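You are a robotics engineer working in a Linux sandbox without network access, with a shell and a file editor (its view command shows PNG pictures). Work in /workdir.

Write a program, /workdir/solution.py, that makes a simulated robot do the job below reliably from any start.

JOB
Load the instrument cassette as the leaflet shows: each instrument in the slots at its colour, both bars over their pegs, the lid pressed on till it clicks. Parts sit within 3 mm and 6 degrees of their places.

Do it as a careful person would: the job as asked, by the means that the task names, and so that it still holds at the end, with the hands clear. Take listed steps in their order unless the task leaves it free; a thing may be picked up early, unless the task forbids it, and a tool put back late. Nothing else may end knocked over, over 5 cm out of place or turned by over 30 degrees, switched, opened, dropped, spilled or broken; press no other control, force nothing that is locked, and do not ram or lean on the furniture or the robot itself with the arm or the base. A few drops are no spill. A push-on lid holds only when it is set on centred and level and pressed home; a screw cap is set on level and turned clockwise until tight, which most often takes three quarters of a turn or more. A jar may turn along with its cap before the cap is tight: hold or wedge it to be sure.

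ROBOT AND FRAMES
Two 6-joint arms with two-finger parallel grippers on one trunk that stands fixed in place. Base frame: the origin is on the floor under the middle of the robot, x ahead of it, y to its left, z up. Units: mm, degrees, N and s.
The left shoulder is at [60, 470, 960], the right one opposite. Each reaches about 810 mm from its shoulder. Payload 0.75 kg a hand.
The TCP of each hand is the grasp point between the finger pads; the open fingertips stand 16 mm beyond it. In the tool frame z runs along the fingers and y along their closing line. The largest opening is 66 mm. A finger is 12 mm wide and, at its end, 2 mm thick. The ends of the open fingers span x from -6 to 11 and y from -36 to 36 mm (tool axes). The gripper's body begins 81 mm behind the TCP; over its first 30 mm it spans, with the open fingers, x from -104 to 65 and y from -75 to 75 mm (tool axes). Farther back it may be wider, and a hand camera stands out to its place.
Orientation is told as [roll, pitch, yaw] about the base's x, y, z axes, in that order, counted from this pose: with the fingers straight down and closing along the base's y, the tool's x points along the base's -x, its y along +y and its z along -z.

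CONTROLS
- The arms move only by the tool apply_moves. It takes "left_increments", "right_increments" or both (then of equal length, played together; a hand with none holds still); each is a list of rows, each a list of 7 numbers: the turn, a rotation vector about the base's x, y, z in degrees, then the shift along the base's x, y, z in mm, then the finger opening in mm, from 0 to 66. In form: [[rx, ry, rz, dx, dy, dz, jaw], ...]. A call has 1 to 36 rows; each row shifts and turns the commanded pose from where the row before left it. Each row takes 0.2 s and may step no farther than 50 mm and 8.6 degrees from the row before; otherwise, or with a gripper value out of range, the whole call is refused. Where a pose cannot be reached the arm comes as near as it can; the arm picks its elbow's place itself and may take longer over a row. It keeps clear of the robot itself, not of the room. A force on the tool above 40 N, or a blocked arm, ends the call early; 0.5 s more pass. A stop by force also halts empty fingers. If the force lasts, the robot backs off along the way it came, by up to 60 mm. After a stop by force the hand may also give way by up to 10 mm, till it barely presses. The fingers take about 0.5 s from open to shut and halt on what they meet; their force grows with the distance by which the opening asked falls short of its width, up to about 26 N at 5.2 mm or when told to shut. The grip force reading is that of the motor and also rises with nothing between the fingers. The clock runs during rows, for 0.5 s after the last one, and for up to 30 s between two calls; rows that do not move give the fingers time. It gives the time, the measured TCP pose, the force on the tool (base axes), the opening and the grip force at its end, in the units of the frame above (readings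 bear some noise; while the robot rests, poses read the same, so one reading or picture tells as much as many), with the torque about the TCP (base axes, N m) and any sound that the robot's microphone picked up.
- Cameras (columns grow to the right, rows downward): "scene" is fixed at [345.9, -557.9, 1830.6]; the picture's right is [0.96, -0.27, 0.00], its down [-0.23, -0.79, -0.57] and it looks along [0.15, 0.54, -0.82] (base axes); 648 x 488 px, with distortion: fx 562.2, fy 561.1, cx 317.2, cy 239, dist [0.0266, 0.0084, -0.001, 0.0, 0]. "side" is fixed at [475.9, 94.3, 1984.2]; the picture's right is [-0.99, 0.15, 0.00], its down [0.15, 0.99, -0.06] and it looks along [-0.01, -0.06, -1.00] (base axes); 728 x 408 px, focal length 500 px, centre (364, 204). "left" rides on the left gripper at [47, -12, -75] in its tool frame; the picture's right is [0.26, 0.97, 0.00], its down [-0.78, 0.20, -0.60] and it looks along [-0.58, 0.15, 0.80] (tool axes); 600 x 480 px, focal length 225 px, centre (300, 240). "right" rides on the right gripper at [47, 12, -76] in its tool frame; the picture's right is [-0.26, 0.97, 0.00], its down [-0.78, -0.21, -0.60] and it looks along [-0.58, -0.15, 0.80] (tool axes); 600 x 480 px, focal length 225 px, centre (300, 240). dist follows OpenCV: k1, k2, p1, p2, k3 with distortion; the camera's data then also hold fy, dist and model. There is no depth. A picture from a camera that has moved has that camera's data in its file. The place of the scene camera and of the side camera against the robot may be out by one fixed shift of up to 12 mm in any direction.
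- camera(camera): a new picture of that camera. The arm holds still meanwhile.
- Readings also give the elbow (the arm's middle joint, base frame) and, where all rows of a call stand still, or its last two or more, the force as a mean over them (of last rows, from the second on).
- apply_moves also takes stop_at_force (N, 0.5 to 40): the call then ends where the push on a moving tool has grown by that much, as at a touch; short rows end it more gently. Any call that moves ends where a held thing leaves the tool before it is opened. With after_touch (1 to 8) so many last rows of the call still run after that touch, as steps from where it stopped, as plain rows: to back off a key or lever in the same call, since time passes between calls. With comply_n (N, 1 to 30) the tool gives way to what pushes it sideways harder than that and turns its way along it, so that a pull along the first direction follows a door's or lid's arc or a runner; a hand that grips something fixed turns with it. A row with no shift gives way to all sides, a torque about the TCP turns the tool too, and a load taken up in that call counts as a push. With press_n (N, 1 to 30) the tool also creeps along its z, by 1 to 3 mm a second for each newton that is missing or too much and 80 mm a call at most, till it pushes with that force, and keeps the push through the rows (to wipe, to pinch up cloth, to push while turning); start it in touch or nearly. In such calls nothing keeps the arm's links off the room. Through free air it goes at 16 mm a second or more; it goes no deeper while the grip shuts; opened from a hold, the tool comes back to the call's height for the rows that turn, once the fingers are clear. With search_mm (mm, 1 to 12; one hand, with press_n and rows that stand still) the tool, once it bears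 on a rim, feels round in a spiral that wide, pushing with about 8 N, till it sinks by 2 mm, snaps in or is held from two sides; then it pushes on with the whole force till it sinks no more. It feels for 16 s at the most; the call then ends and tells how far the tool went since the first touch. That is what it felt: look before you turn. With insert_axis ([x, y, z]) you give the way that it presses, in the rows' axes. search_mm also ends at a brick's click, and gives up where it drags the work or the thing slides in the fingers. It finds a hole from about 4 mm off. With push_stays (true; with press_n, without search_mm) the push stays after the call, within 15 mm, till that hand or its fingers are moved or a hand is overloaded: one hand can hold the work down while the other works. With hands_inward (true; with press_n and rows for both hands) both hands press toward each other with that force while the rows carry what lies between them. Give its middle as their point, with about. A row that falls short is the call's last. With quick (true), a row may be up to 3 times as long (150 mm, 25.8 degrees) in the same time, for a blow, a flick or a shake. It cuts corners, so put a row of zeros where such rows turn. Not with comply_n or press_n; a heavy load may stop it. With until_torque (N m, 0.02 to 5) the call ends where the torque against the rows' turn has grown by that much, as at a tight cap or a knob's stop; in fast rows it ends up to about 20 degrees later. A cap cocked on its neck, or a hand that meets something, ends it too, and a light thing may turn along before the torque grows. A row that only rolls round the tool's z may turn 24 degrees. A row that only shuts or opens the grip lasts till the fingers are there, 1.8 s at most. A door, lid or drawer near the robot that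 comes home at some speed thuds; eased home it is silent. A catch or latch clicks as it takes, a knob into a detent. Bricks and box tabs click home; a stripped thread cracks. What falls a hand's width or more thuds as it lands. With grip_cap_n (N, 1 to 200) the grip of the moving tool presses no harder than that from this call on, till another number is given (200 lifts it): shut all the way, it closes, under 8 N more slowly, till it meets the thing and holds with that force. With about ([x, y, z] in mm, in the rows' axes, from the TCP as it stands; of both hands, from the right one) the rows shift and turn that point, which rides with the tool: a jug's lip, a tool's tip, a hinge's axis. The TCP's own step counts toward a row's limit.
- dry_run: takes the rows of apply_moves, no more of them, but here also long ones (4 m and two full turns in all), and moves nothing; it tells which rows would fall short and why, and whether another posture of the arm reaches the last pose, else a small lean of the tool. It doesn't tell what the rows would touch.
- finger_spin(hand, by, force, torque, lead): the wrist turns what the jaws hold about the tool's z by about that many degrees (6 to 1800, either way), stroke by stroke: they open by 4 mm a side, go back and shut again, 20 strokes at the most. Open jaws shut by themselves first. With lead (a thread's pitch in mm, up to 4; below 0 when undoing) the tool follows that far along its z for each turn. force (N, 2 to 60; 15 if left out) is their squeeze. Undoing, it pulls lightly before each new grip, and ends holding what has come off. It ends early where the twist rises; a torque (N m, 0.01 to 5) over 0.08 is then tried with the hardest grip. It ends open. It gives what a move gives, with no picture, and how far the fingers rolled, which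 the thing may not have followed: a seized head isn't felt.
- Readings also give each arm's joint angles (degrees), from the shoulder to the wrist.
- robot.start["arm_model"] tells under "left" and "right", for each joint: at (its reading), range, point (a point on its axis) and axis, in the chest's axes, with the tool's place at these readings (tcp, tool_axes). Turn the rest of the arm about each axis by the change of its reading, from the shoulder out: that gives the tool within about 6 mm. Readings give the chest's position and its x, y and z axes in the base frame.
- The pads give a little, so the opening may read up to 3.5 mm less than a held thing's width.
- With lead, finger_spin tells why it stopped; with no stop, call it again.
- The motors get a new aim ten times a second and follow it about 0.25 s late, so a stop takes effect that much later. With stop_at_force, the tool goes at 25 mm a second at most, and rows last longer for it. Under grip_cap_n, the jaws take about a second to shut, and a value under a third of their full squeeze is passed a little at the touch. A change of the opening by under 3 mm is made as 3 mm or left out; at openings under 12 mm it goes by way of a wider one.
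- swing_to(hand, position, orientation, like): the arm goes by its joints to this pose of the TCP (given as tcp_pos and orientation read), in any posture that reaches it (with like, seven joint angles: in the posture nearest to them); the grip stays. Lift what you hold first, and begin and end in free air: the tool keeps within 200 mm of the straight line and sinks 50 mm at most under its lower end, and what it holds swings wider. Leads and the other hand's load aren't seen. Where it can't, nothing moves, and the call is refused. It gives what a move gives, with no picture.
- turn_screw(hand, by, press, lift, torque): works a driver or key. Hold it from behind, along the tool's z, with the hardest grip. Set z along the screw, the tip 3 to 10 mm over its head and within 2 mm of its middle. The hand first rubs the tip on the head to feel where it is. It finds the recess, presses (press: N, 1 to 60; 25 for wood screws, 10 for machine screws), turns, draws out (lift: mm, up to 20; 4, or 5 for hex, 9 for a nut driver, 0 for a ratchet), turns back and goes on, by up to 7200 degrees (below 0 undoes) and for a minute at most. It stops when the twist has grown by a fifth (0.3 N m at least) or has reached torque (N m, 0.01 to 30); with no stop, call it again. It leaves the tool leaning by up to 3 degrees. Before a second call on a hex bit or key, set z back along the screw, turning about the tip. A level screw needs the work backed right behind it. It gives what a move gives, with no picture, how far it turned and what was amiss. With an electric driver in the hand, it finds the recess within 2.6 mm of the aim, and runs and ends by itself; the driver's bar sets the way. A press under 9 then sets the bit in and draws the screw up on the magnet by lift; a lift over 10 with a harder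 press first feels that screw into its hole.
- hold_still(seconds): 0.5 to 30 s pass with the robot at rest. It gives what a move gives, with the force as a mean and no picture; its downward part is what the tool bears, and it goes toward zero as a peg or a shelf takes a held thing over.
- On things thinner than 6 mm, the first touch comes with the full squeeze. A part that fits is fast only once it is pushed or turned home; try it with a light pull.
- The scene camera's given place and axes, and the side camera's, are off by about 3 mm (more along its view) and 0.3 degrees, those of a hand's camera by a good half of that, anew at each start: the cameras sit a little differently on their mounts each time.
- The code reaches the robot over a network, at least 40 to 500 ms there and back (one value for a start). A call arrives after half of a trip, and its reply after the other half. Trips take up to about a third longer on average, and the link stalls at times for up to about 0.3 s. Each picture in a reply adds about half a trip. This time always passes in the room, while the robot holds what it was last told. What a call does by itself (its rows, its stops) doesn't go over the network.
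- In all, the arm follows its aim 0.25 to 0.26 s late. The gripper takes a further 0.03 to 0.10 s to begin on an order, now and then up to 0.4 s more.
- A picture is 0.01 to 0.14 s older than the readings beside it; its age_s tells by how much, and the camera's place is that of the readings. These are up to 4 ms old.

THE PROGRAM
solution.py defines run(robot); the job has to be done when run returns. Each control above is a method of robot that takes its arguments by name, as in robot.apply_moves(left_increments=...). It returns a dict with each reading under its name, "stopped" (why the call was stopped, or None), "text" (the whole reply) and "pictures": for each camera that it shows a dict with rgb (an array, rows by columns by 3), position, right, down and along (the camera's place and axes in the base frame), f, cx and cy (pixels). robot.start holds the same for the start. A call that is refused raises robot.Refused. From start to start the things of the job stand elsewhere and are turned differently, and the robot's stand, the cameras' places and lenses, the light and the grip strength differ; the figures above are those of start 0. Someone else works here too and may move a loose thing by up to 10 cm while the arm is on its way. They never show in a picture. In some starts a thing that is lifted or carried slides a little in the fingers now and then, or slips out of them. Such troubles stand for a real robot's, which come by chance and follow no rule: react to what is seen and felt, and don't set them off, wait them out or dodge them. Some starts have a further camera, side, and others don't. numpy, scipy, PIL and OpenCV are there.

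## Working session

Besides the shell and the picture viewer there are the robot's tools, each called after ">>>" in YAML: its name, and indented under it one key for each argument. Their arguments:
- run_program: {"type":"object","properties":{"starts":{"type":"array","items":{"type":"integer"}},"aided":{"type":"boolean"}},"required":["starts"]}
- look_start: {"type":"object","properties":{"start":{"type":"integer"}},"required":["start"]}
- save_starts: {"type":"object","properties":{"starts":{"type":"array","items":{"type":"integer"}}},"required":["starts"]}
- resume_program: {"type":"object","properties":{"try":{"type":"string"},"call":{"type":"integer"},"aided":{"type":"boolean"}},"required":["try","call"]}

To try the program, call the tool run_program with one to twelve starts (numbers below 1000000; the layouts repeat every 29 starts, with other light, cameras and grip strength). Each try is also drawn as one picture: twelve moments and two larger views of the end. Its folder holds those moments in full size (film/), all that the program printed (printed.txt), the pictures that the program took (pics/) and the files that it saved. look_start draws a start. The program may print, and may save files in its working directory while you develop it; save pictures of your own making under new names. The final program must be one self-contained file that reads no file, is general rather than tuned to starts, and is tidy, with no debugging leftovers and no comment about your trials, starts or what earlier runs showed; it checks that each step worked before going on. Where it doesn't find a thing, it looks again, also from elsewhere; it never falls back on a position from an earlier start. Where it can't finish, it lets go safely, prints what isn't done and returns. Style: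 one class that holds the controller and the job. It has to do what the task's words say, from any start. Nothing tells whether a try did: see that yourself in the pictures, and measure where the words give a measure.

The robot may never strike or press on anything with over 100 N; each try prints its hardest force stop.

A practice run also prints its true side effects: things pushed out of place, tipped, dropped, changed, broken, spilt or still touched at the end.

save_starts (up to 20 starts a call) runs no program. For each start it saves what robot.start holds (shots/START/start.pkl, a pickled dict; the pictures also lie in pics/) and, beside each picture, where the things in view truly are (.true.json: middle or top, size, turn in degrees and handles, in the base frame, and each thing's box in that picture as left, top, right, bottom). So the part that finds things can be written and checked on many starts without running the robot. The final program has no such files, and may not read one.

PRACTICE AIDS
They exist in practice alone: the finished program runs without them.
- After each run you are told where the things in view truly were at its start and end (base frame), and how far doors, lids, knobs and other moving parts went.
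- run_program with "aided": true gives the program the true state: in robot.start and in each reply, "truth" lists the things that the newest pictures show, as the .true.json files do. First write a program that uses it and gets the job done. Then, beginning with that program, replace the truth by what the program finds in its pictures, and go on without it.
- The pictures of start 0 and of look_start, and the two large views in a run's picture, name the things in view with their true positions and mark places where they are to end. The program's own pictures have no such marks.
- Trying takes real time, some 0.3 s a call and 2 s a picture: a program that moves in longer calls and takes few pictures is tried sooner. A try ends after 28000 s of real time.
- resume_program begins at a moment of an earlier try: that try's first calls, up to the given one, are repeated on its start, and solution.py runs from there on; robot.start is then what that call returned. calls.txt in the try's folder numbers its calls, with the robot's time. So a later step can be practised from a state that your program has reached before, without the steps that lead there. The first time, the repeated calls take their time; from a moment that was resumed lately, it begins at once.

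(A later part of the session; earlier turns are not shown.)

View /workdir/runs/041_start354/film.png

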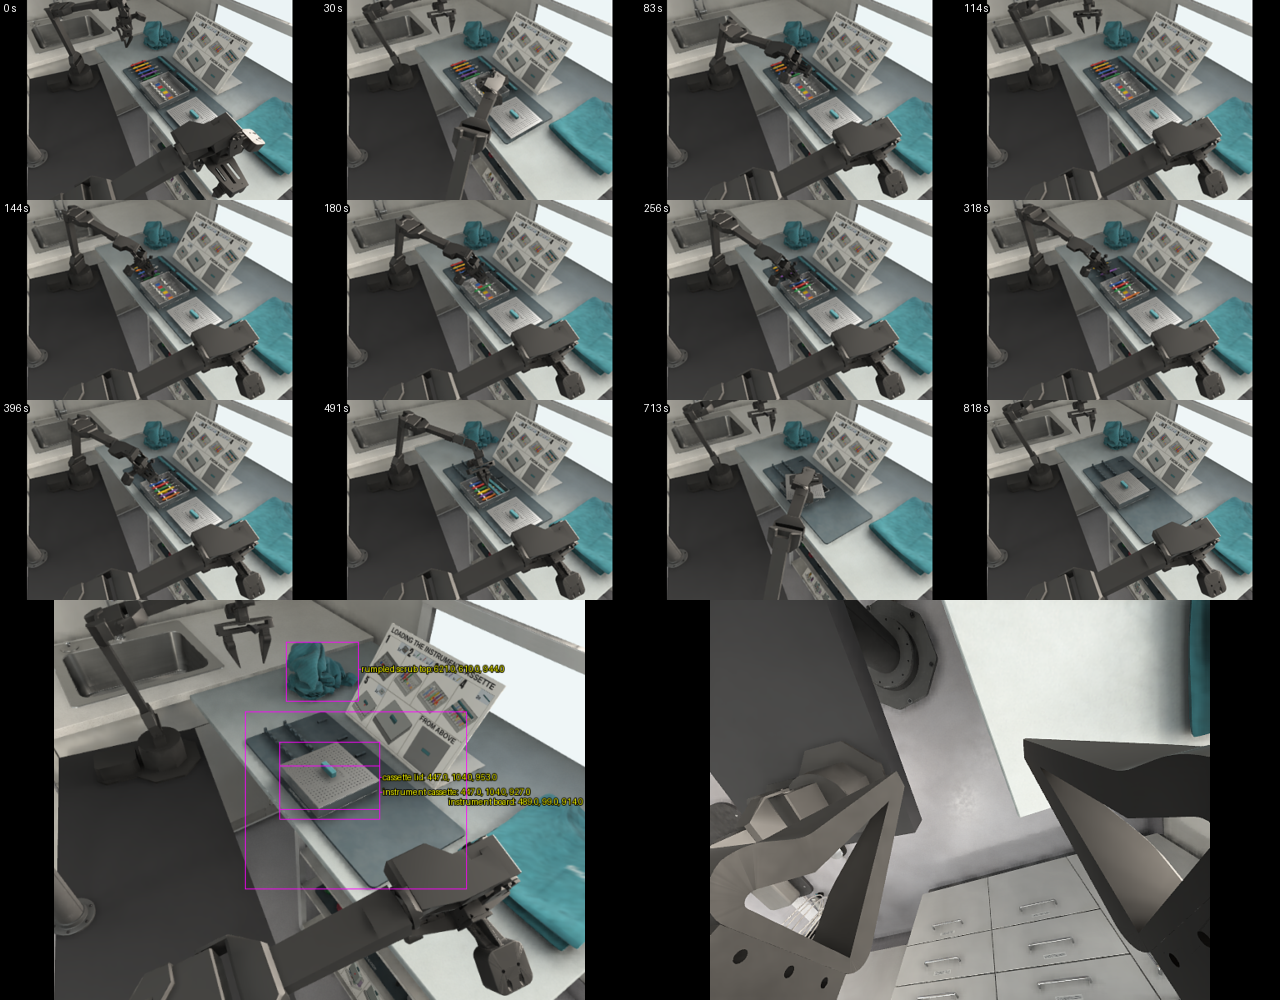

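>>> run_program:
  starts: [360,361,362,363,364,365,366,367,368,369,370,371]

```text
start 360: the program ran to its end; ended at 564 s after 296 calls; force stops 0; side effects: none; picture: runs/042_start360/film.png
truly, at the start (base frame, mm): blue mirror middle [466.0, 233.0, 925.0], turned -93.0 degrees; red explorer middle [457.0, 327.0, 925.0], turned -93.0 degrees; green scaler middle [448.0, 172.0, 925.0], turned -93.0 degrees; yellow excavator middle [455.0, 296.0, 925.0], turned -93.0 degrees; purple plugger middle [449.0, 203.0, 925.0], turned -93.0 degrees; orange burnisher middle [453.0, 265.0, 925.0], turned -93.0 degrees; retaining bar middle [596.0, 230.0, 921.0], turned -93.0 degrees; retaining bar middle [585.0, 30.0, 921.0], turned -93.0 degrees; cassette lid middle [447.0, -176.0, 922.0], turned -93.0 degrees; instrument cassette middle [440.0, 45.0, 927.0], turned -93.0 degrees; instrument board middle [479.0, 31.0, 914.0], turned -93.0 degrees
truly, at the end (base frame, mm): blue mirror middle [458.0, 107.0, 926.0], turned -94.0 degrees; red explorer middle [443.0, 83.0, 926.0], turned -93.0 degrees; green scaler middle [440.0, 59.0, 926.0], turned -93.0 degrees; yellow excavator middle [438.0, 33.0, 926.0], turned -93.0 degrees; purple plugger middle [438.0, 8.0, 926.0], turned -93.0 degrees; orange burnisher middle [436.0, -16.0, 926.0], turned -93.0 degrees; retaining bar middle [474.0, 44.0, 936.0], turned -93.0 degrees; retaining bar middle [406.0, 47.0, 936.0], turned -94.0 degrees; cassette lid middle [440.0, 46.0, 953.0], turned -94.0 degrees; folded scrub top middle [703.0, -461.0, 929.0], turned -92.0 degrees; folded scrub top middle [708.0, -457.0, 909.0], turned -95.0 degrees; rumpled scrub top middle [725.0, 499.0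, 944.0], its own corners (two of the hem, then the upper outer ends) [[727.0, 405.0, 903.0], [706.0, 511.0, 902.0], [849.0, 412.0, 912.0], [661.0, 434.0, 901.0]], the middle of its top edge [763.0, 608.0, 905.0], 12% lying open; instrument cassette middle [440.0, 46.0, 927.0], turned -93.0 degrees
The cassette is loaded and closed.

start 361: the program ran to its end; ended at 606 s after 335 calls; force stops 0; side effects: none; picture: runs/042_start361/film.png
truly, at the start (base frame, mm): blue mirror middle [535.0, 220.0, 925.0], turned -101.0 degrees; red explorer middle [538.0, 314.0, 925.0], turned -101.0 degrees; green scaler middle [508.0, 162.0, 925.0], turned -101.0 degrees; yellow excavator middle [532.0, 284.0, 925.0], turned -101.0 degrees; purple plugger middle [514.0, 193.0, 925.0], turned -101.0 degrees; orange burnisher middle [526.0, 254.0, 925.0], turned -101.0 degrees; retaining bar middle [663.0, 200.0, 921.0], turned -101.0 degrees; retaining bar middle [625.0, 3.0, 921.0], turned -101.0 degrees; cassette lid middle [461.0, -183.0, 922.0], turned -101.0 degrees; instrument cassette middle [484.0, 38.0, 927.0], turned -101.0 degrees; instrument board middle [521.0, 18.0, 914.0], turned -101.0 degrees
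truly, at the end (base frame, mm): blue mirror middle [511.0, 96.0, 926.0], turned -101.0 degrees; red explorer middle [490.0, 75.0, 926.0], turned -101.0 degrees; green scaler middle [486.0, 50.0, 926.0], turned -101.0 degrees; yellow excavator middle [480.0, 26.0, 926.0], turned -101.0 degrees; purple plugger middle [476.0, 1.0, 926.0], turned -101.0 degrees; orange burnisher middle [472.0, -23.0, 926.0], turned -101.0 degrees; retaining bar middle [517.0, 31.0, 936.0], turned -101.0 degrees; retaining bar middle [450.0, 44.0, 936.0], turned -101.0 degrees; cassette lid middle [484.0, 38.0, 953.0], turned -101.0 degrees; folded scrub top middle [676.0, -499.0, 929.0], turned -100.0 degrees; folded scrub top middle [682.0, -496.0, 909.0], turned -102.0 degrees
The cassette is loaded and closed.

start 362: the program ran to its end; ended at 856 s after 424 calls; force stops 0; side effects: none; picture: runs/042_start362/film.png
truly, at the start (base frame, mm): blue mirror middle [452.0, 301.0, 925.0], turned -80.0 degrees; red explorer middle [422.0, 391.0, 925.0], turned -80.0 degrees; green scaler middle [448.0, 238.0, 925.0], turned -80.0 degrees; yellow excavator middle [427.0, 360.0, 925.0], turned -80.0 degrees; purple plugger middle [443.0, 268.0, 925.0], turned -80.0 degrees; orange burnisher middle [432.0, 330.0, 925.0], turned -80.0 degrees; retaining bar middle [580.0, 327.0, 921.0], turned -80.0 degrees; retaining bar middle [613.0, 130.0, 921.0], turned -80.0 degrees; cassette lid middle [471.0, -137.0, 920.0], turned 2.0 degrees; instrument cassette middle [469.0, 113.0, 927.0], turned -80.0 degrees; instrument board middle [510.0, 108.0, 914.0], turned -80.0 degrees
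truly, at the end (base frame, mm): blue mirror middle [472.0, 176.0, 926.0], turned -81.0 degrees; red explorer middle [463.0, 149.0, 926.0], turned -80.0 degrees; green scaler middle [467.0, 125.0, 926.0], turned -80.0 degrees; yellow excavator middle [471.0, 100.0, 926.0], turned -80.0 degrees; purple plugger middle [475.0, 76.0, 926.0], turned -80.0 degrees; orange burnisher middle [480.0, 51.0, 926.0], turned -81.0 degrees; retaining bar middle [502.0, 118.0, 936.0], turned -80.0 degrees; retaining bar middle [436.0, 107.0, 936.0], turned -80.0 degrees; cassette lid middle [469.0, 112.0, 953.0], turned 100.0 degrees; instrument cassette middle [469.0, 112.0, 927.0], turned -80.0 degrees; rumpled scrub top middle [645.0, 619.0, 944.0], its own corners (two of the hem, then the upper outer ends) [[668.0, 528.0, 903.0], [624.0, 626.0, 902.0], [785.0, 561.0, 912.0], [597.0, 541.0, 901.0]], the middle of its top edge [658.0, 733.0, 905.0], 12% lying open; instrument board middle [510.0, 107.0, 914.0], turned -80.0 degrees
The cassette is loaded and closed.

start 363: the program ran to its end; ended at 572 s after 308 calls; force stops 0; side effects: none; picture: runs/042_start363/film.png
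truly, at the start (base frame, mm): blue mirror middle [411.0, 300.0, 925.0], turned -86.0 degrees; red explorer middle [390.0, 392.0, 925.0], turned -86.0 degrees; green scaler middle [400.0, 237.0, 925.0], turned -86.0 degrees; yellow excavator middle [392.0, 361.0, 925.0], turned -86.0 degrees; purple plugger middle [398.0, 268.0, 925.0], turned -86.0 degrees; orange burnisher middle [394.0, 330.0, 925.0], turned -86.0 degrees; retaining bar middle [541.0, 313.0, 921.0], turned -86.0 degrees; retaining bar middle [554.0, 113.0, 921.0], turned -86.0 degrees; cassette lid middle [443.0, -108.0, 922.0], turned -86.0 degrees; instrument cassette middle [408.0, 111.0, 927.0], turned -86.0 degrees; instrument board middle [449.0, 101.0, 914.0], turned -86.0 degrees
truly, at the end (base frame, mm): blue mirror middle [419.0, 174.0, 926.0], turned -86.0 degrees; red explorer middle [407.0, 148.0, 926.0], turned -86.0 degrees; green scaler middle [408.0, 123.0, 926.0], turned -86.0 degrees; yellow excavator middle [409.0, 99.0, 926.0], turned -86.0 degrees; purple plugger middle [412.0, 73.0, 926.0], turned -86.0 degrees; orange burnisher middle [413.0, 48.0, 926.0], turned -87.0 degrees; retaining bar middle [442.0, 113.0, 936.0], turned -86.0 degrees; retaining bar middle [374.0, 109.0, 936.0], turned -86.0 degrees; cassette lid middle [408.0, 111.0, 953.0], turned -86.0 degrees; rumpled scrub top middle [635.0, 596.0, 944.0], its own corners (two of the hem, then the upper outer ends) [[649.0, 503.0, 903.0], [615.0, 606.0, 902.0], [769.0, 524.0, 912.0], [580.0, 523.0, 901.0]], the middle of its top edge [660.0, 709.0, 905.0], 12% lying open; instrument cassette middle [408.0, 111.0, 927.0], turned -86.0 degrees; instrument board middle [449.0, 101.0, 914.0], turned -86.0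 degrees; folded scrub top middle [731.0, -360.0, 929.0], turned -85.0 degrees; folded scrub top middle [736.0, -355.0, 909.0], turned -88.0 degrees
The cassette is loaded and closed.

start 364: the program ran to its end; ended at 699 s after 340 calls; force stops 0; side effects: none; picture: runs/042_start364/film.png
truly, at the start (base frame, mm): blue mirror middle [499.0, 185.0, 925.0], turned -97.0 degrees; red explorer middle [495.0, 279.0, 925.0], turned -97.0 degrees; green scaler middle [477.0, 125.0, 925.0], turned -97.0 degrees; yellow excavator middle [491.0, 248.0, 925.0], turned -97.0 degrees; purple plugger middle [481.0, 156.0, 925.0], turned -97.0 degrees; orange burnisher middle [488.0, 218.0, 925.0], turned -97.0 degrees; retaining bar middle [629.0, 175.0, 921.0], turned -97.0 degrees; retaining bar middle [606.0, -24.0, 921.0], turned -97.0 degrees; cassette lid middle [458.0, -222.0, 922.0], turned -97.0 degrees; instrument cassette middle [463.0, -1.0, 927.0], turned -97.0 degrees; instrument board middle [501.0, -17.0, 914.0], turned -97.0 degrees
truly, at the end (base frame, mm): blue mirror middle [486.0, 61.0, 926.0], turned -97.0 degrees; red explorer middle [466.0, 37.0, 926.0], turned -97.0 degrees; green scaler middle [465.0, 13.0, 926.0], turned -97.0 degrees; yellow excavator middle [461.0, -12.0, 926.0], turned -97.0 degrees; purple plugger middle [457.0, -37.0, 926.0], turned -97.0 degrees; orange burnisher middle [455.0, -62.0, 926.0], turned -97.0 degrees; retaining bar middle [496.0, -3.0, 936.0], turned -97.0 degrees; retaining bar middle [429.0, 4.0, 936.0], turned -97.0 degrees; cassette lid middle [463.0, 0.0, 953.0], turned -97.0 degrees; folded scrub top middle [697.0, -521.0, 929.0], turned -95.0 degrees; folded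 scrub top middle [703.0, -517.0, 909.0], turned -98.0 degrees
The cassette is loaded and closed.

start 365: the program ran to its end; ended at 822 s after 408 calls; force stops 0; side effects: none; picture: runs/042_start365/film.png
truly, at the start (base frame, mm): blue mirror middle [524.0, 247.0, 925.0], turned -96.0 degrees; red explorer middle [519.0, 342.0, 925.0], turned -96.0 degrees; green scaler middle [503.0, 187.0, 925.0], turned -96.0 degrees; yellow excavator middle [516.0, 311.0, 925.0], turned -96.0 degrees; purple plugger middle [506.0, 218.0, 925.0], turned -96.0 degrees; orange burnisher middle [513.0, 280.0, 925.0], turned -96.0 degrees; retaining bar middle [654.0, 238.0, 921.0], turned -96.0 degrees; retaining bar middle [633.0, 39.0, 921.0], turned -96.0 degrees; cassette lid middle [486.0, -160.0, 922.0], turned -96.0 degrees; instrument cassette middle [490.0, 61.0, 927.0], turned -96.0 degrees; instrument board middle [528.0, 45.0, 914.0], turned -96.0 degrees
truly, at the end (base frame, mm): blue mirror middle [510.0, 122.0, 926.0], turned -96.0 degrees; red explorer middle [492.0, 99.0, 926.0], turned -96.0 degrees; green scaler middle [491.0, 74.0, 926.0], turned -96.0 degrees; yellow excavator middle [489.0, 49.0, 926.0], turned -96.0 degrees; purple plugger middle [487.0, 23.0, 926.0], turned -96.0 degrees; orange burnisher middle [483.0, -1.0, 926.0], turned -96.0 degrees; retaining bar middle [524.0, 58.0, 936.0], turned -96.0 degrees; retaining bar middle [456.0, 64.0, 936.0], turned -96.0 degrees; cassette lid middle [490.0, 61.0, 953.0], turned -96.0 degrees; folded scrub top middle [728.0, -457.0, 929.0], turned -95.0 degrees; folded scrub top middle [734.0, -453.0, 909.0], turned -97.0 degrees; instrument cassette middle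 [490.0, 61.0, 927.0], turned -96.0 degrees
lid: the right arm was stopped: stopped in row 5 (right hand): the held thing left the tool; the commanded pose is now the measured one
The cassette is loaded and closed.

start 366: the program ran to its end; ended at 662 s after 291 calls; force stops 0; side effects: none; picture: runs/042_start366/film.png
truly, at the start (base frame, mm): blue mirror middle [446.0, 294.0, 925.0], turned -80.0 degrees; red explorer middle [415.0, 383.0, 925.0], turned -80.0 degrees; green scaler middle [442.0, 231.0, 925.0], turned -80.0 degrees; yellow excavator middle [421.0, 353.0, 925.0], turned -80.0 degrees; purple plugger middle [436.0, 261.0, 925.0], turned -80.0 degrees; orange burnisher middle [426.0, 322.0, 925.0], turned -80.0 degrees; retaining bar middle [573.0, 321.0, 921.0], turned -80.0 degrees; retaining bar middle [607.0, 124.0, 921.0], turned -80.0 degrees; cassette lid middle [479.0, -153.0, 920.0], turned 98.0 degrees; instrument cassette middle [463.0, 106.0, 927.0], turned -80.0 degrees; instrument board middle [505.0, 101.0, 914.0], turned -80.0 degrees
truly, at the end (base frame, mm): blue mirror middle [468.0, 171.0, 926.0], turned -81.0 degrees; red explorer middle [456.0, 143.0, 926.0], turned -81.0 degrees; green scaler middle [460.0, 119.0, 926.0], turned -80.0 degrees; yellow excavator middle [465.0, 94.0, 926.0], turned -80.0 degrees; purple plugger middle [471.0, 70.0, 926.0], turned -80.0 degrees; orange burnisher middle [473.0, 45.0, 926.0], turned -80.0 degrees; retaining bar middle [526.0, 173.0, 945.0], turned -74.0 degrees; retaining bar middle [607.0, 124.0, 921.0], turned -80.0 degrees; cassette lid middle [479.0, -153.0, 920.0], turned 98.0 degrees; rumpled scrub top middle [637.0, 613.0,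 944.0], its own corners (two of the hem, then the upper outer ends) [[661.0, 521.0, 903.0], [617.0, 620.0, 902.0], [778.0, 555.0, 912.0], [590.0, 534.0, 901.0]], the middle of its top edge [650.0, 727.0, 905.0], 12% lying open; instrument cassette middle [463.0, 106.0, 927.0], turned -80.0 degrees; instrument board middle [505.0, 101.0, 914.0], turned -80.0 degrees
first bar: the left arm was stopped: stopped in row 11 (left hand): the held thing left the tool; the commanded pose is now the measured one
giving up on the first bar
Not in place: first bar, second bar, lid

start 367: the program ran to its end; ended at 672 s after 320 calls; force stops 0; side effects: none; picture: runs/042_start367/film.png
truly, at the start (base frame, mm): blue mirror middle [440.0, 215.0, 925.0], turned -94.0 degrees; red explorer middle [432.0, 309.0, 925.0], turned -94.0 degrees; green scaler middle [420.0, 155.0, 925.0], turned -94.0 degrees; yellow excavator middle [430.0, 278.0, 925.0], turned -94.0 degrees; purple plugger middle [423.0, 186.0, 925.0], turned -94.0 degrees; orange burnisher middle [427.0, 247.0, 925.0], turned -94.0 degrees; retaining bar middle [570.0, 210.0, 921.0], turned -94.0 degrees; retaining bar middle [555.0, 11.0, 921.0], turned -94.0 degrees; cassette lid middle [414.0, -194.0, 922.0], turned -94.0 degrees; instrument cassette middle [411.0, 28.0, 927.0], turned -94.0 degrees; instrument board middle [450.0, 13.0, 914.0], turned -94.0 degrees
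truly, at the end (base frame, mm): blue mirror middle [430.0, 89.0, 926.0], turned -94.0 degrees; red explorer middle [413.0, 65.0, 926.0], turned -94.0 degrees; green scaler middle [411.0, 40.0, 926.0], turned 86.0 degrees; yellow excavator middle [410.0, 16.0, 926.0], turned -94.0 degrees; purple plugger middle [407.0, -9.0, 926.0], turned -94.0 degrees; orange burnisher middle [405.0, -34.0, 926.0], turned -94.0 degrees; retaining bar middle [444.0, 25.0, 936.0], turned -94.0 degrees; retaining bar middle [376.0, 30.0, 936.0], turned -95.0 degrees; cassette lid middle [410.0, 28.0, 953.0], turned -94.0 degrees; folded scrub top middle [665.0, -482.0, 929.0], turned -93.0 degrees; folded scrub top middle [671.0, -478.0, 909.0], turned -96.0 degrees; rumpled scrub top middle [703.0, 478.0, 944.0], its own corners (two of the hem, then the upper outer ends) [[704.0, 383.0, 903.0], [684.0, 490.0, 902.0], [825.0, 388.0, 912.0], [638.0, 413.0, 901.0]], the middle of its top edge [743.0, 586.0, 905.0], 12% lying open
green instrument: the left arm was stopped: stopped in row 8 (left hand): the held thing left the tool; the commanded pose is now the measured one
The cassette is loaded and closed.

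start 368: the program ran to its end; ended at 580 s after 325 calls; force stops 0; side effects: none; picture: runs/042_start368/film.png
truly, at the start (base frame, mm): blue mirror middle [481.0, 196.0, 925.0], turned -95.0 degrees; red explorer middle [474.0, 290.0, 925.0], turned -95.0 degrees; green scaler middle [461.0, 135.0, 925.0], turned -95.0 degrees; yellow excavator middle [472.0, 259.0, 925.0], turned -95.0 degrees; purple plugger middle [464.0, 166.0, 925.0], turned -95.0 degrees; orange burnisher middle [469.0, 228.0, 925.0], turned -95.0 degrees; retaining bar middle [611.0, 189.0, 921.0], turned -95.0 degrees; retaining bar middle [594.0, -10.0, 921.0], turned -95.0 degrees; cassette lid middle [452.0, -213.0, 922.0], turned -95.0 degrees; instrument cassette middle [451.0, 9.0, 927.0], turned -95.0 degrees; instrument board middle [489.0, -6.0, 914.0], turned -95.0 degrees
truly, at the end (base frame, mm): blue mirror middle [470.0, 71.0, 926.0], turned -95.0 degrees; red explorer middle [453.0, 48.0, 926.0], turned -95.0 degrees; green scaler middle [452.0, 23.0, 926.0], turned -95.0 degrees; yellow excavator middle [450.0, -2.0, 926.0], turned -95.0 degrees; purple plugger middle [446.0, -27.0, 926.0], turned -95.0 degrees; orange burnisher middle [444.0, -52.0, 926.0], turned -95.0 degrees; retaining bar middle [484.0, 7.0, 936.0], turned -95.0 degrees; retaining bar middle [416.0, 13.0, 936.0], turned -95.0 degrees; cassette lid middle [450.0, 10.0, 953.0], turned -95.0 degrees; folded scrub top middle [700.0, -504.0, 929.0], turned -94.0 degrees; folded scrub top middle [706.0, -500.0, 909.0], turned -96.0 degrees; rumpled scrub top middle [747.0, 455.0, 944.0], its own corners (two of the hem, then the upper outer ends) [[747.0, 361.0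, 903.0], [729.0, 468.0, 902.0], [869.0, 364.0, 912.0], [681.0, 392.0, 901.0]], the middle of its top edge [788.0, 563.0, 905.0], 12% lying open
The cassette is loaded and closed.

start 369: the program ran to its end; ended at 535 s after 288 calls; force stops 0; side effects: none; picture: runs/042_start369/film.png
truly, at the start (base frame, mm): blue mirror middle [460.0, 245.0, 925.0], turned -92.0 degrees; red explorer middle [448.0, 339.0, 925.0], turned -92.0 degrees; green scaler middle [443.0, 184.0, 925.0], turned -92.0 degrees; yellow excavator middle [447.0, 308.0, 925.0], turned -92.0 degrees; purple plugger middle [444.0, 215.0, 925.0], turned -92.0 degrees; orange burnisher middle [446.0, 277.0, 925.0], turned -92.0 degrees; retaining bar middle [590.0, 245.0, 921.0], turned -92.0 degrees; retaining bar middle [584.0, 45.0, 921.0], turned -92.0 degrees; cassette lid middle [452.0, -164.0, 922.0], turned -92.0 degrees; instrument cassette middle [439.0, 57.0, 927.0], turned -92.0 degrees; instrument board middle [478.0, 44.0, 914.0], turned -92.0 degrees
truly, at the end (base frame, mm): blue mirror middle [455.0, 120.0, 926.0], turned -92.0 degrees; red explorer middle [439.0, 95.0, 926.0], turned -92.0 degrees; green scaler middle [439.0, 70.0, 926.0], turned -93.0 degrees; yellow excavator middle [437.0, 45.0, 926.0], turned -92.0 degrees; purple plugger middle [437.0, 20.0, 926.0], turned -92.0 degrees; orange burnisher middle [436.0, -5.0, 926.0], turned -92.0 degrees; retaining bar middle [472.0, 56.0, 936.0], turned -92.0 degrees; retaining bar middle [404.0, 58.0, 936.0], turned -92.0 degrees; cassette lid middle [439.0, 57.0, 953.0], turned -92.0 degrees; rumpled scrub top middle [711.0, 518.0, 944.0], its own corners (two of the hem, then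 the upper outer ends) [[716.0, 424.0, 903.0], [693.0, 530.0, 902.0], [838.0, 434.0, 912.0], [649.0, 451.0, 901.0]], the middle of its top edge [747.0, 628.0, 905.0], 12% lying open; folded scrub top middle [714.0, -442.0, 929.0], turned -91.0 degrees; folded scrub top middle [720.0, -438.0, 909.0], turned -93.0 degrees; instrument cassette middle [439.0, 57.0, 927.0], turned -92.0 degrees
The cassette is loaded and closed.

start 370: the program ran to its end; ended at 615 s after 318 calls; force stops 0; side effects: none; picture: runs/042_start370/film.png
truly, at the start (base frame, mm): blue mirror middle [468.0, 234.0, 925.0], turned -97.0 degrees; red explorer middle [464.0, 328.0, 925.0], turned -97.0 degrees; green scaler middle [446.0, 174.0, 925.0], turned -97.0 degrees; yellow excavator middle [460.0, 297.0, 925.0], turned -97.0 degrees; purple plugger middle [449.0, 205.0, 925.0], turned -97.0 degrees; orange burnisher middle [457.0, 266.0, 925.0], turned -97.0 degrees; retaining bar middle [598.0, 223.0, 921.0], turned -97.0 degrees; retaining bar middle [574.0, 24.0, 921.0], turned -97.0 degrees; cassette lid middle [365.0, -162.0, 922.0], turned -92.0 degrees; instrument cassette middle [431.0, 48.0, 927.0], turned -97.0 degrees; instrument board middle [469.0, 32.0, 914.0], turned -97.0 degrees
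truly, at the end (base frame, mm): blue mirror middle [452.0, 109.0, 926.0], turned -97.0 degrees; red explorer middle [434.0, 86.0, 926.0], turned -97.0 degrees; green scaler middle [432.0, 61.0, 926.0], turned -97.0 degrees; yellow excavator middle [429.0, 36.0, 926.0], turned -97.0 degrees; purple plugger middle [426.0, 11.0, 926.0], turned -97.0 degrees; orange burnisher middle [423.0, -13.0, 926.0], turned -97.0 degrees; retaining bar middle [465.0, 44.0, 936.0], turned -97.0 degrees; retaining bar middle [397.0, 52.0, 936.0], turned -97.0 degrees; cassette lid middle [431.0, 48.0, 953.0], turned -97.0 degrees; folded scrub top middle [664.0, -473.0, 929.0], turned -95.0 degrees; folded scrub top middle [670.0, -469.0, 909.0], turned -98.0 degrees; rumpled scrub top middle [741.0, 485.0, 944.0], its own corners (two of the hem, then the upper outer ends) [[739.0, 391.0, 903.0], [724.0, 498.0, 902.0], [860.0, 390.0, 912.0], [674.0, 423.0, 901.0]], the middle of its top edge [786.0, 591.0, 905.0], 12% lying open; instrument cassette middle [431.0, 48.0, 927.0], turned -97.0 degrees
The cassette is loaded and closed.

start 371: the program ran to its end; ended at 778 s after 396 calls; force stops 0; side effects: none; picture: runs/042_start371/film.png
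truly, at the start (base frame, mm): blue mirror middle [560.0, 302.0, 925.0], turned -89.0 degrees; red explorer middle [545.0, 395.0, 925.0], turned -89.0 degrees; green scaler middle [546.0, 240.0, 925.0], turned -89.0 degrees; yellow excavator middle [545.0, 364.0, 925.0], turned -89.0 degrees; purple plugger middle [546.0, 271.0, 925.0], turned -89.0 degrees; orange burnisher middle [545.0, 333.0, 925.0], turned -89.0 degrees; retaining bar middle [690.0, 308.0, 921.0], turned -89.0 degrees; retaining bar middle [692.0, 108.0, 921.0], turned -89.0 degrees; cassette lid middle [525.0, -142.0, 920.0], turned 177.0 degrees; instrument cassette middle [547.0, 113.0, 927.0], turned -89.0 degrees; instrument board middle [587.0, 102.0, 914.0], turned -89.0 degrees
truly, at the end (base frame, mm): blue mirror middle [561.0, 176.0, 926.0], turned -89.0 degrees; red explorer middle [546.0, 151.0, 926.0], turned -89.0 degrees; green scaler middle [545.0, 126.0, 926.0], turned -89.0 degrees; yellow excavator middle [546.0, 101.0, 926.0], turned -89.0 degrees; purple plugger middle [547.0, 76.0, 926.0], turned -89.0 degrees; orange burnisher middle [547.0, 51.0, 926.0], turned -90.0 degrees; retaining bar middle [581.0, 113.0, 936.0], turned -89.0 degrees; retaining bar middle [514.0, 113.0, 936.0], turned -89.0 degrees; cassette lid middle [547.0, 113.0, 953.0], turned -89.0 degrees; instrument cassette middle [547.0, 113.0, 927.0], turned -89.0 degrees
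The cassette is loaded and closed.
```

View /workdir/runs/042_start366/film.png

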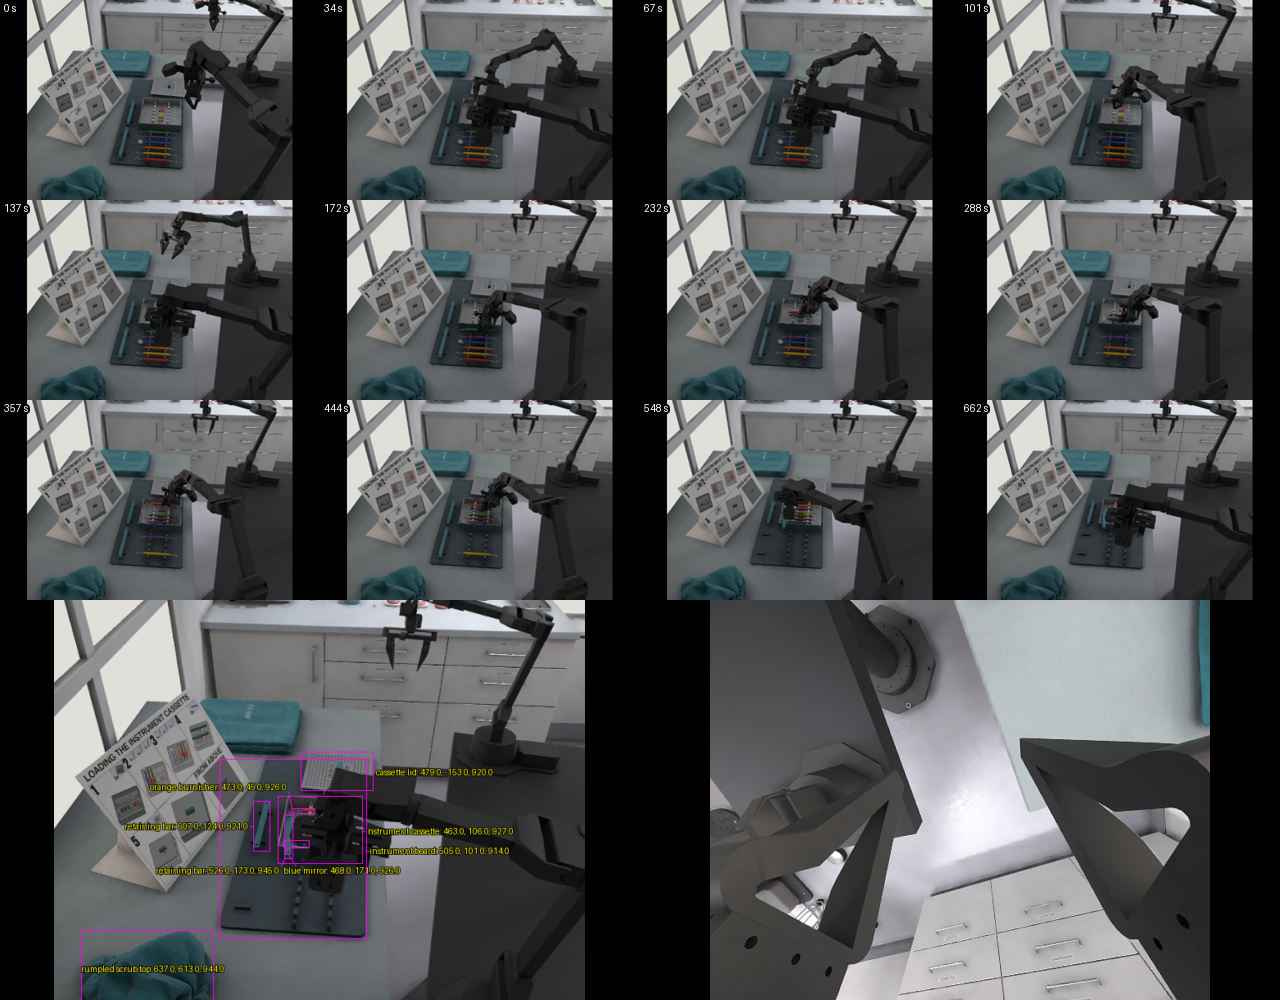

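```bash
cd /workdir && ls runs/042_start366/pics | tr '\n' ' '; echo; cat runs/042_start366/calls.txt | sed -n '185,291p' | tr '\n' ';'; echo; ls src; cat mk.sh final.sh
```

```text
000_left.json 000_left.png 000_right.json 000_right.png 000_scene.json 000_scene.png 000_side.json 000_side.png 004_left.json 004_left.png 012_right.json 012_right.png 014_right.json 014_right.png 017_right.json 017_right.png 024_right.json 024_right.png 031_right.json 031_right.png 039_left.json 039_left.png 042_left.json 042_left.png 044_left.json 044_left.png 047_left.json 047_left.png 049_left.json 049_left.png 052_left.json 052_left.png 055_left.json 055_left.png 063_right.json 063_right.png 071_left.json 071_left.png 073_left.json 073_left.png 084_left.json 084_left.png 088_left.json 088_left.png 099_left.json 099_left.png 102_left.json 102_left.png 104_left.json 104_left.png 114_left.json 114_left.png 118_left.json 118_left.png 128_left.json 128_left.png 130_left.json 130_left.png 133_left.json 133_left.png 145_left.json 145_left.png 148_left.json 148_left.png 170_left.json 170_left.png 172_left.json 172_left.png 174_left.json 174_left.png 183_left.json 183_left.png 186_left.json 186_left.png 196_left.json 196_left.png 199_left.json 199_left.png 201_left.json 201_left.png 212_left.json 212_left.png 215_left.json 215_left.png 239_left.json 239_left.png 241_left.json 241_left.png 243_left.json 243_left.png 256_left.json 256_left.png 259_left.json 259_left.png 268_left.json 268_left.png 270_left.json 270_left.png 276_left.json 276_left.png 278_left.json 278_left.png 296_left.json 296_left.png 298_left.json 298_left.png 304_left.json 304_left.png 306_left.json 306_left.png 308_left.json 308_left.png 310_left.json 310_left.png 313_left.json 313_left.png 315_left.json 315_left.png 317_left.json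 317_left.png 319_left.json 319_left.png 321_left.json 321_left.png 323_left.json 323_left.png 325_left.json 325_left.png 328_left.json 328_left.png 330_left.json 330_left.png 
185 416.4 s apply_moves;186 418.2 s apply_moves;187 419.9 s apply_moves;188 421.6 s apply_moves;189 423.3 s apply_moves;190 425.0 s apply_moves;191 426.8 s apply_moves;192 429.1 s apply_moves;193 431.1 s apply_moves;194 432.8 s apply_moves;195 434.6 s apply_moves;196 436.3 s apply_moves;197 438.1 s apply_moves;198 440.6 s apply_moves;199 443.5 s apply_moves;200 446.0 s apply_moves;201 448.4 s apply_moves;202 448.8 s camera;203 453.8 s apply_moves;204 454.2 s camera;205 456.8 s apply_moves;206 457.2 s camera;207 458.9 s apply_moves;208 460.6 s apply_moves;209 463.6 s apply_moves;210 465.3 s apply_moves;211 467.0 s apply_moves;212 468.7 s apply_moves;213 470.5 s apply_moves;214 472.4 s apply_moves;215 474.7 s apply_moves;216 476.8 s apply_moves;217 481.0 s apply_moves;218 481.4 s camera;219 484.1 s apply_moves;220 486.3 s apply_moves;221 486.7 s camera;222 489.1 s apply_moves;223 491.6 s apply_moves;224 493.4 s apply_moves;225 495.4 s apply_moves;226 498.3 s apply_moves;227 500.9 s apply_moves;228 503.6 s apply_moves;229 504.1 s camera;230 506.7 s apply_moves;231 507.1 s camera;232 510.5 s apply_moves;233 518.6 s apply_moves;234 520.1 s apply_moves;235 522.5 s apply_moves;236 522.9 s camera;237 525.7 s apply_moves;238 526.1 s camera;239 528.0 s apply_moves;240 530.9 s apply_moves;241 532.7 s apply_moves;242 534.4 s apply_moves;243 536.2 s apply_moves;244 538.5 s apply_moves;245 540.7 s apply_moves;246 544.2 s apply_moves;247 545.8 s apply_moves;248 547.8 s apply_moves;249 550.8 s apply_moves;250 552.9 s apply_moves;251 555.6 s apply_moves;252 563.7 s apply_moves;253 565.6 s apply_moves;254 567.6 s apply_moves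;255 567.9 s camera;256 572.6 s apply_moves;257 573.0 s camera;258 577.1 s apply_moves;259 585.3 s apply_moves;260 587.0 s apply_moves;261 589.3 s apply_moves;262 589.7 s camera;263 594.0 s apply_moves;264 594.4 s camera;265 599.0 s apply_moves;266 599.4 s camera;267 603.6 s apply_moves;268 604.0 s camera;269 608.7 s apply_moves;270 609.1 s camera;271 613.4 s apply_moves;272 613.8 s camera;273 618.5 s apply_moves;274 619.1 s camera;275 623.5 s apply_moves;276 623.9 s camera;277 628.6 s apply_moves;278 629.0 s camera;279 633.3 s apply_moves;280 633.7 s camera;281 638.5 s apply_moves;282 638.9 s camera;283 643.2 s apply_moves;284 643.5 s camera;285 648.2 s apply_moves;286 648.6 s camera;287 651.2 s apply_moves;288 652.9 s apply_moves;289 655.8 s apply_moves;290 657.7 s apply_moves;291 662.0 s apply_moves;
a_base.py
b_motion.py
c_vision.py
d_parts.py
debug.py
e_plan.py
f_job.py
x_chaos.py
x_close.py
x_data.py
x_fault.py
x_fric.py
x_job.py
x_low.py
x_rep.py
x_room.py
x_stair.py
x_tip.py
#!/bin/bash
cd /workdir; cat src/[a-f]_*.py > core.py; cat core.py src/debug.py src/x_$1.py > solution.py; python3 -c "import solution"
#!/bin/bash
cd /workdir; cat src/[a-f]_*.py > core.py
grep -v 'self\.last_holes\|self\.last_floor\|self\.last_fit\|self\.free_fit' core.py > solution.py
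printf '\n\ndef run(robot):\n    CassetteLoader(robot).run()\n' >> solution.py
python3 -c "import solution"
```

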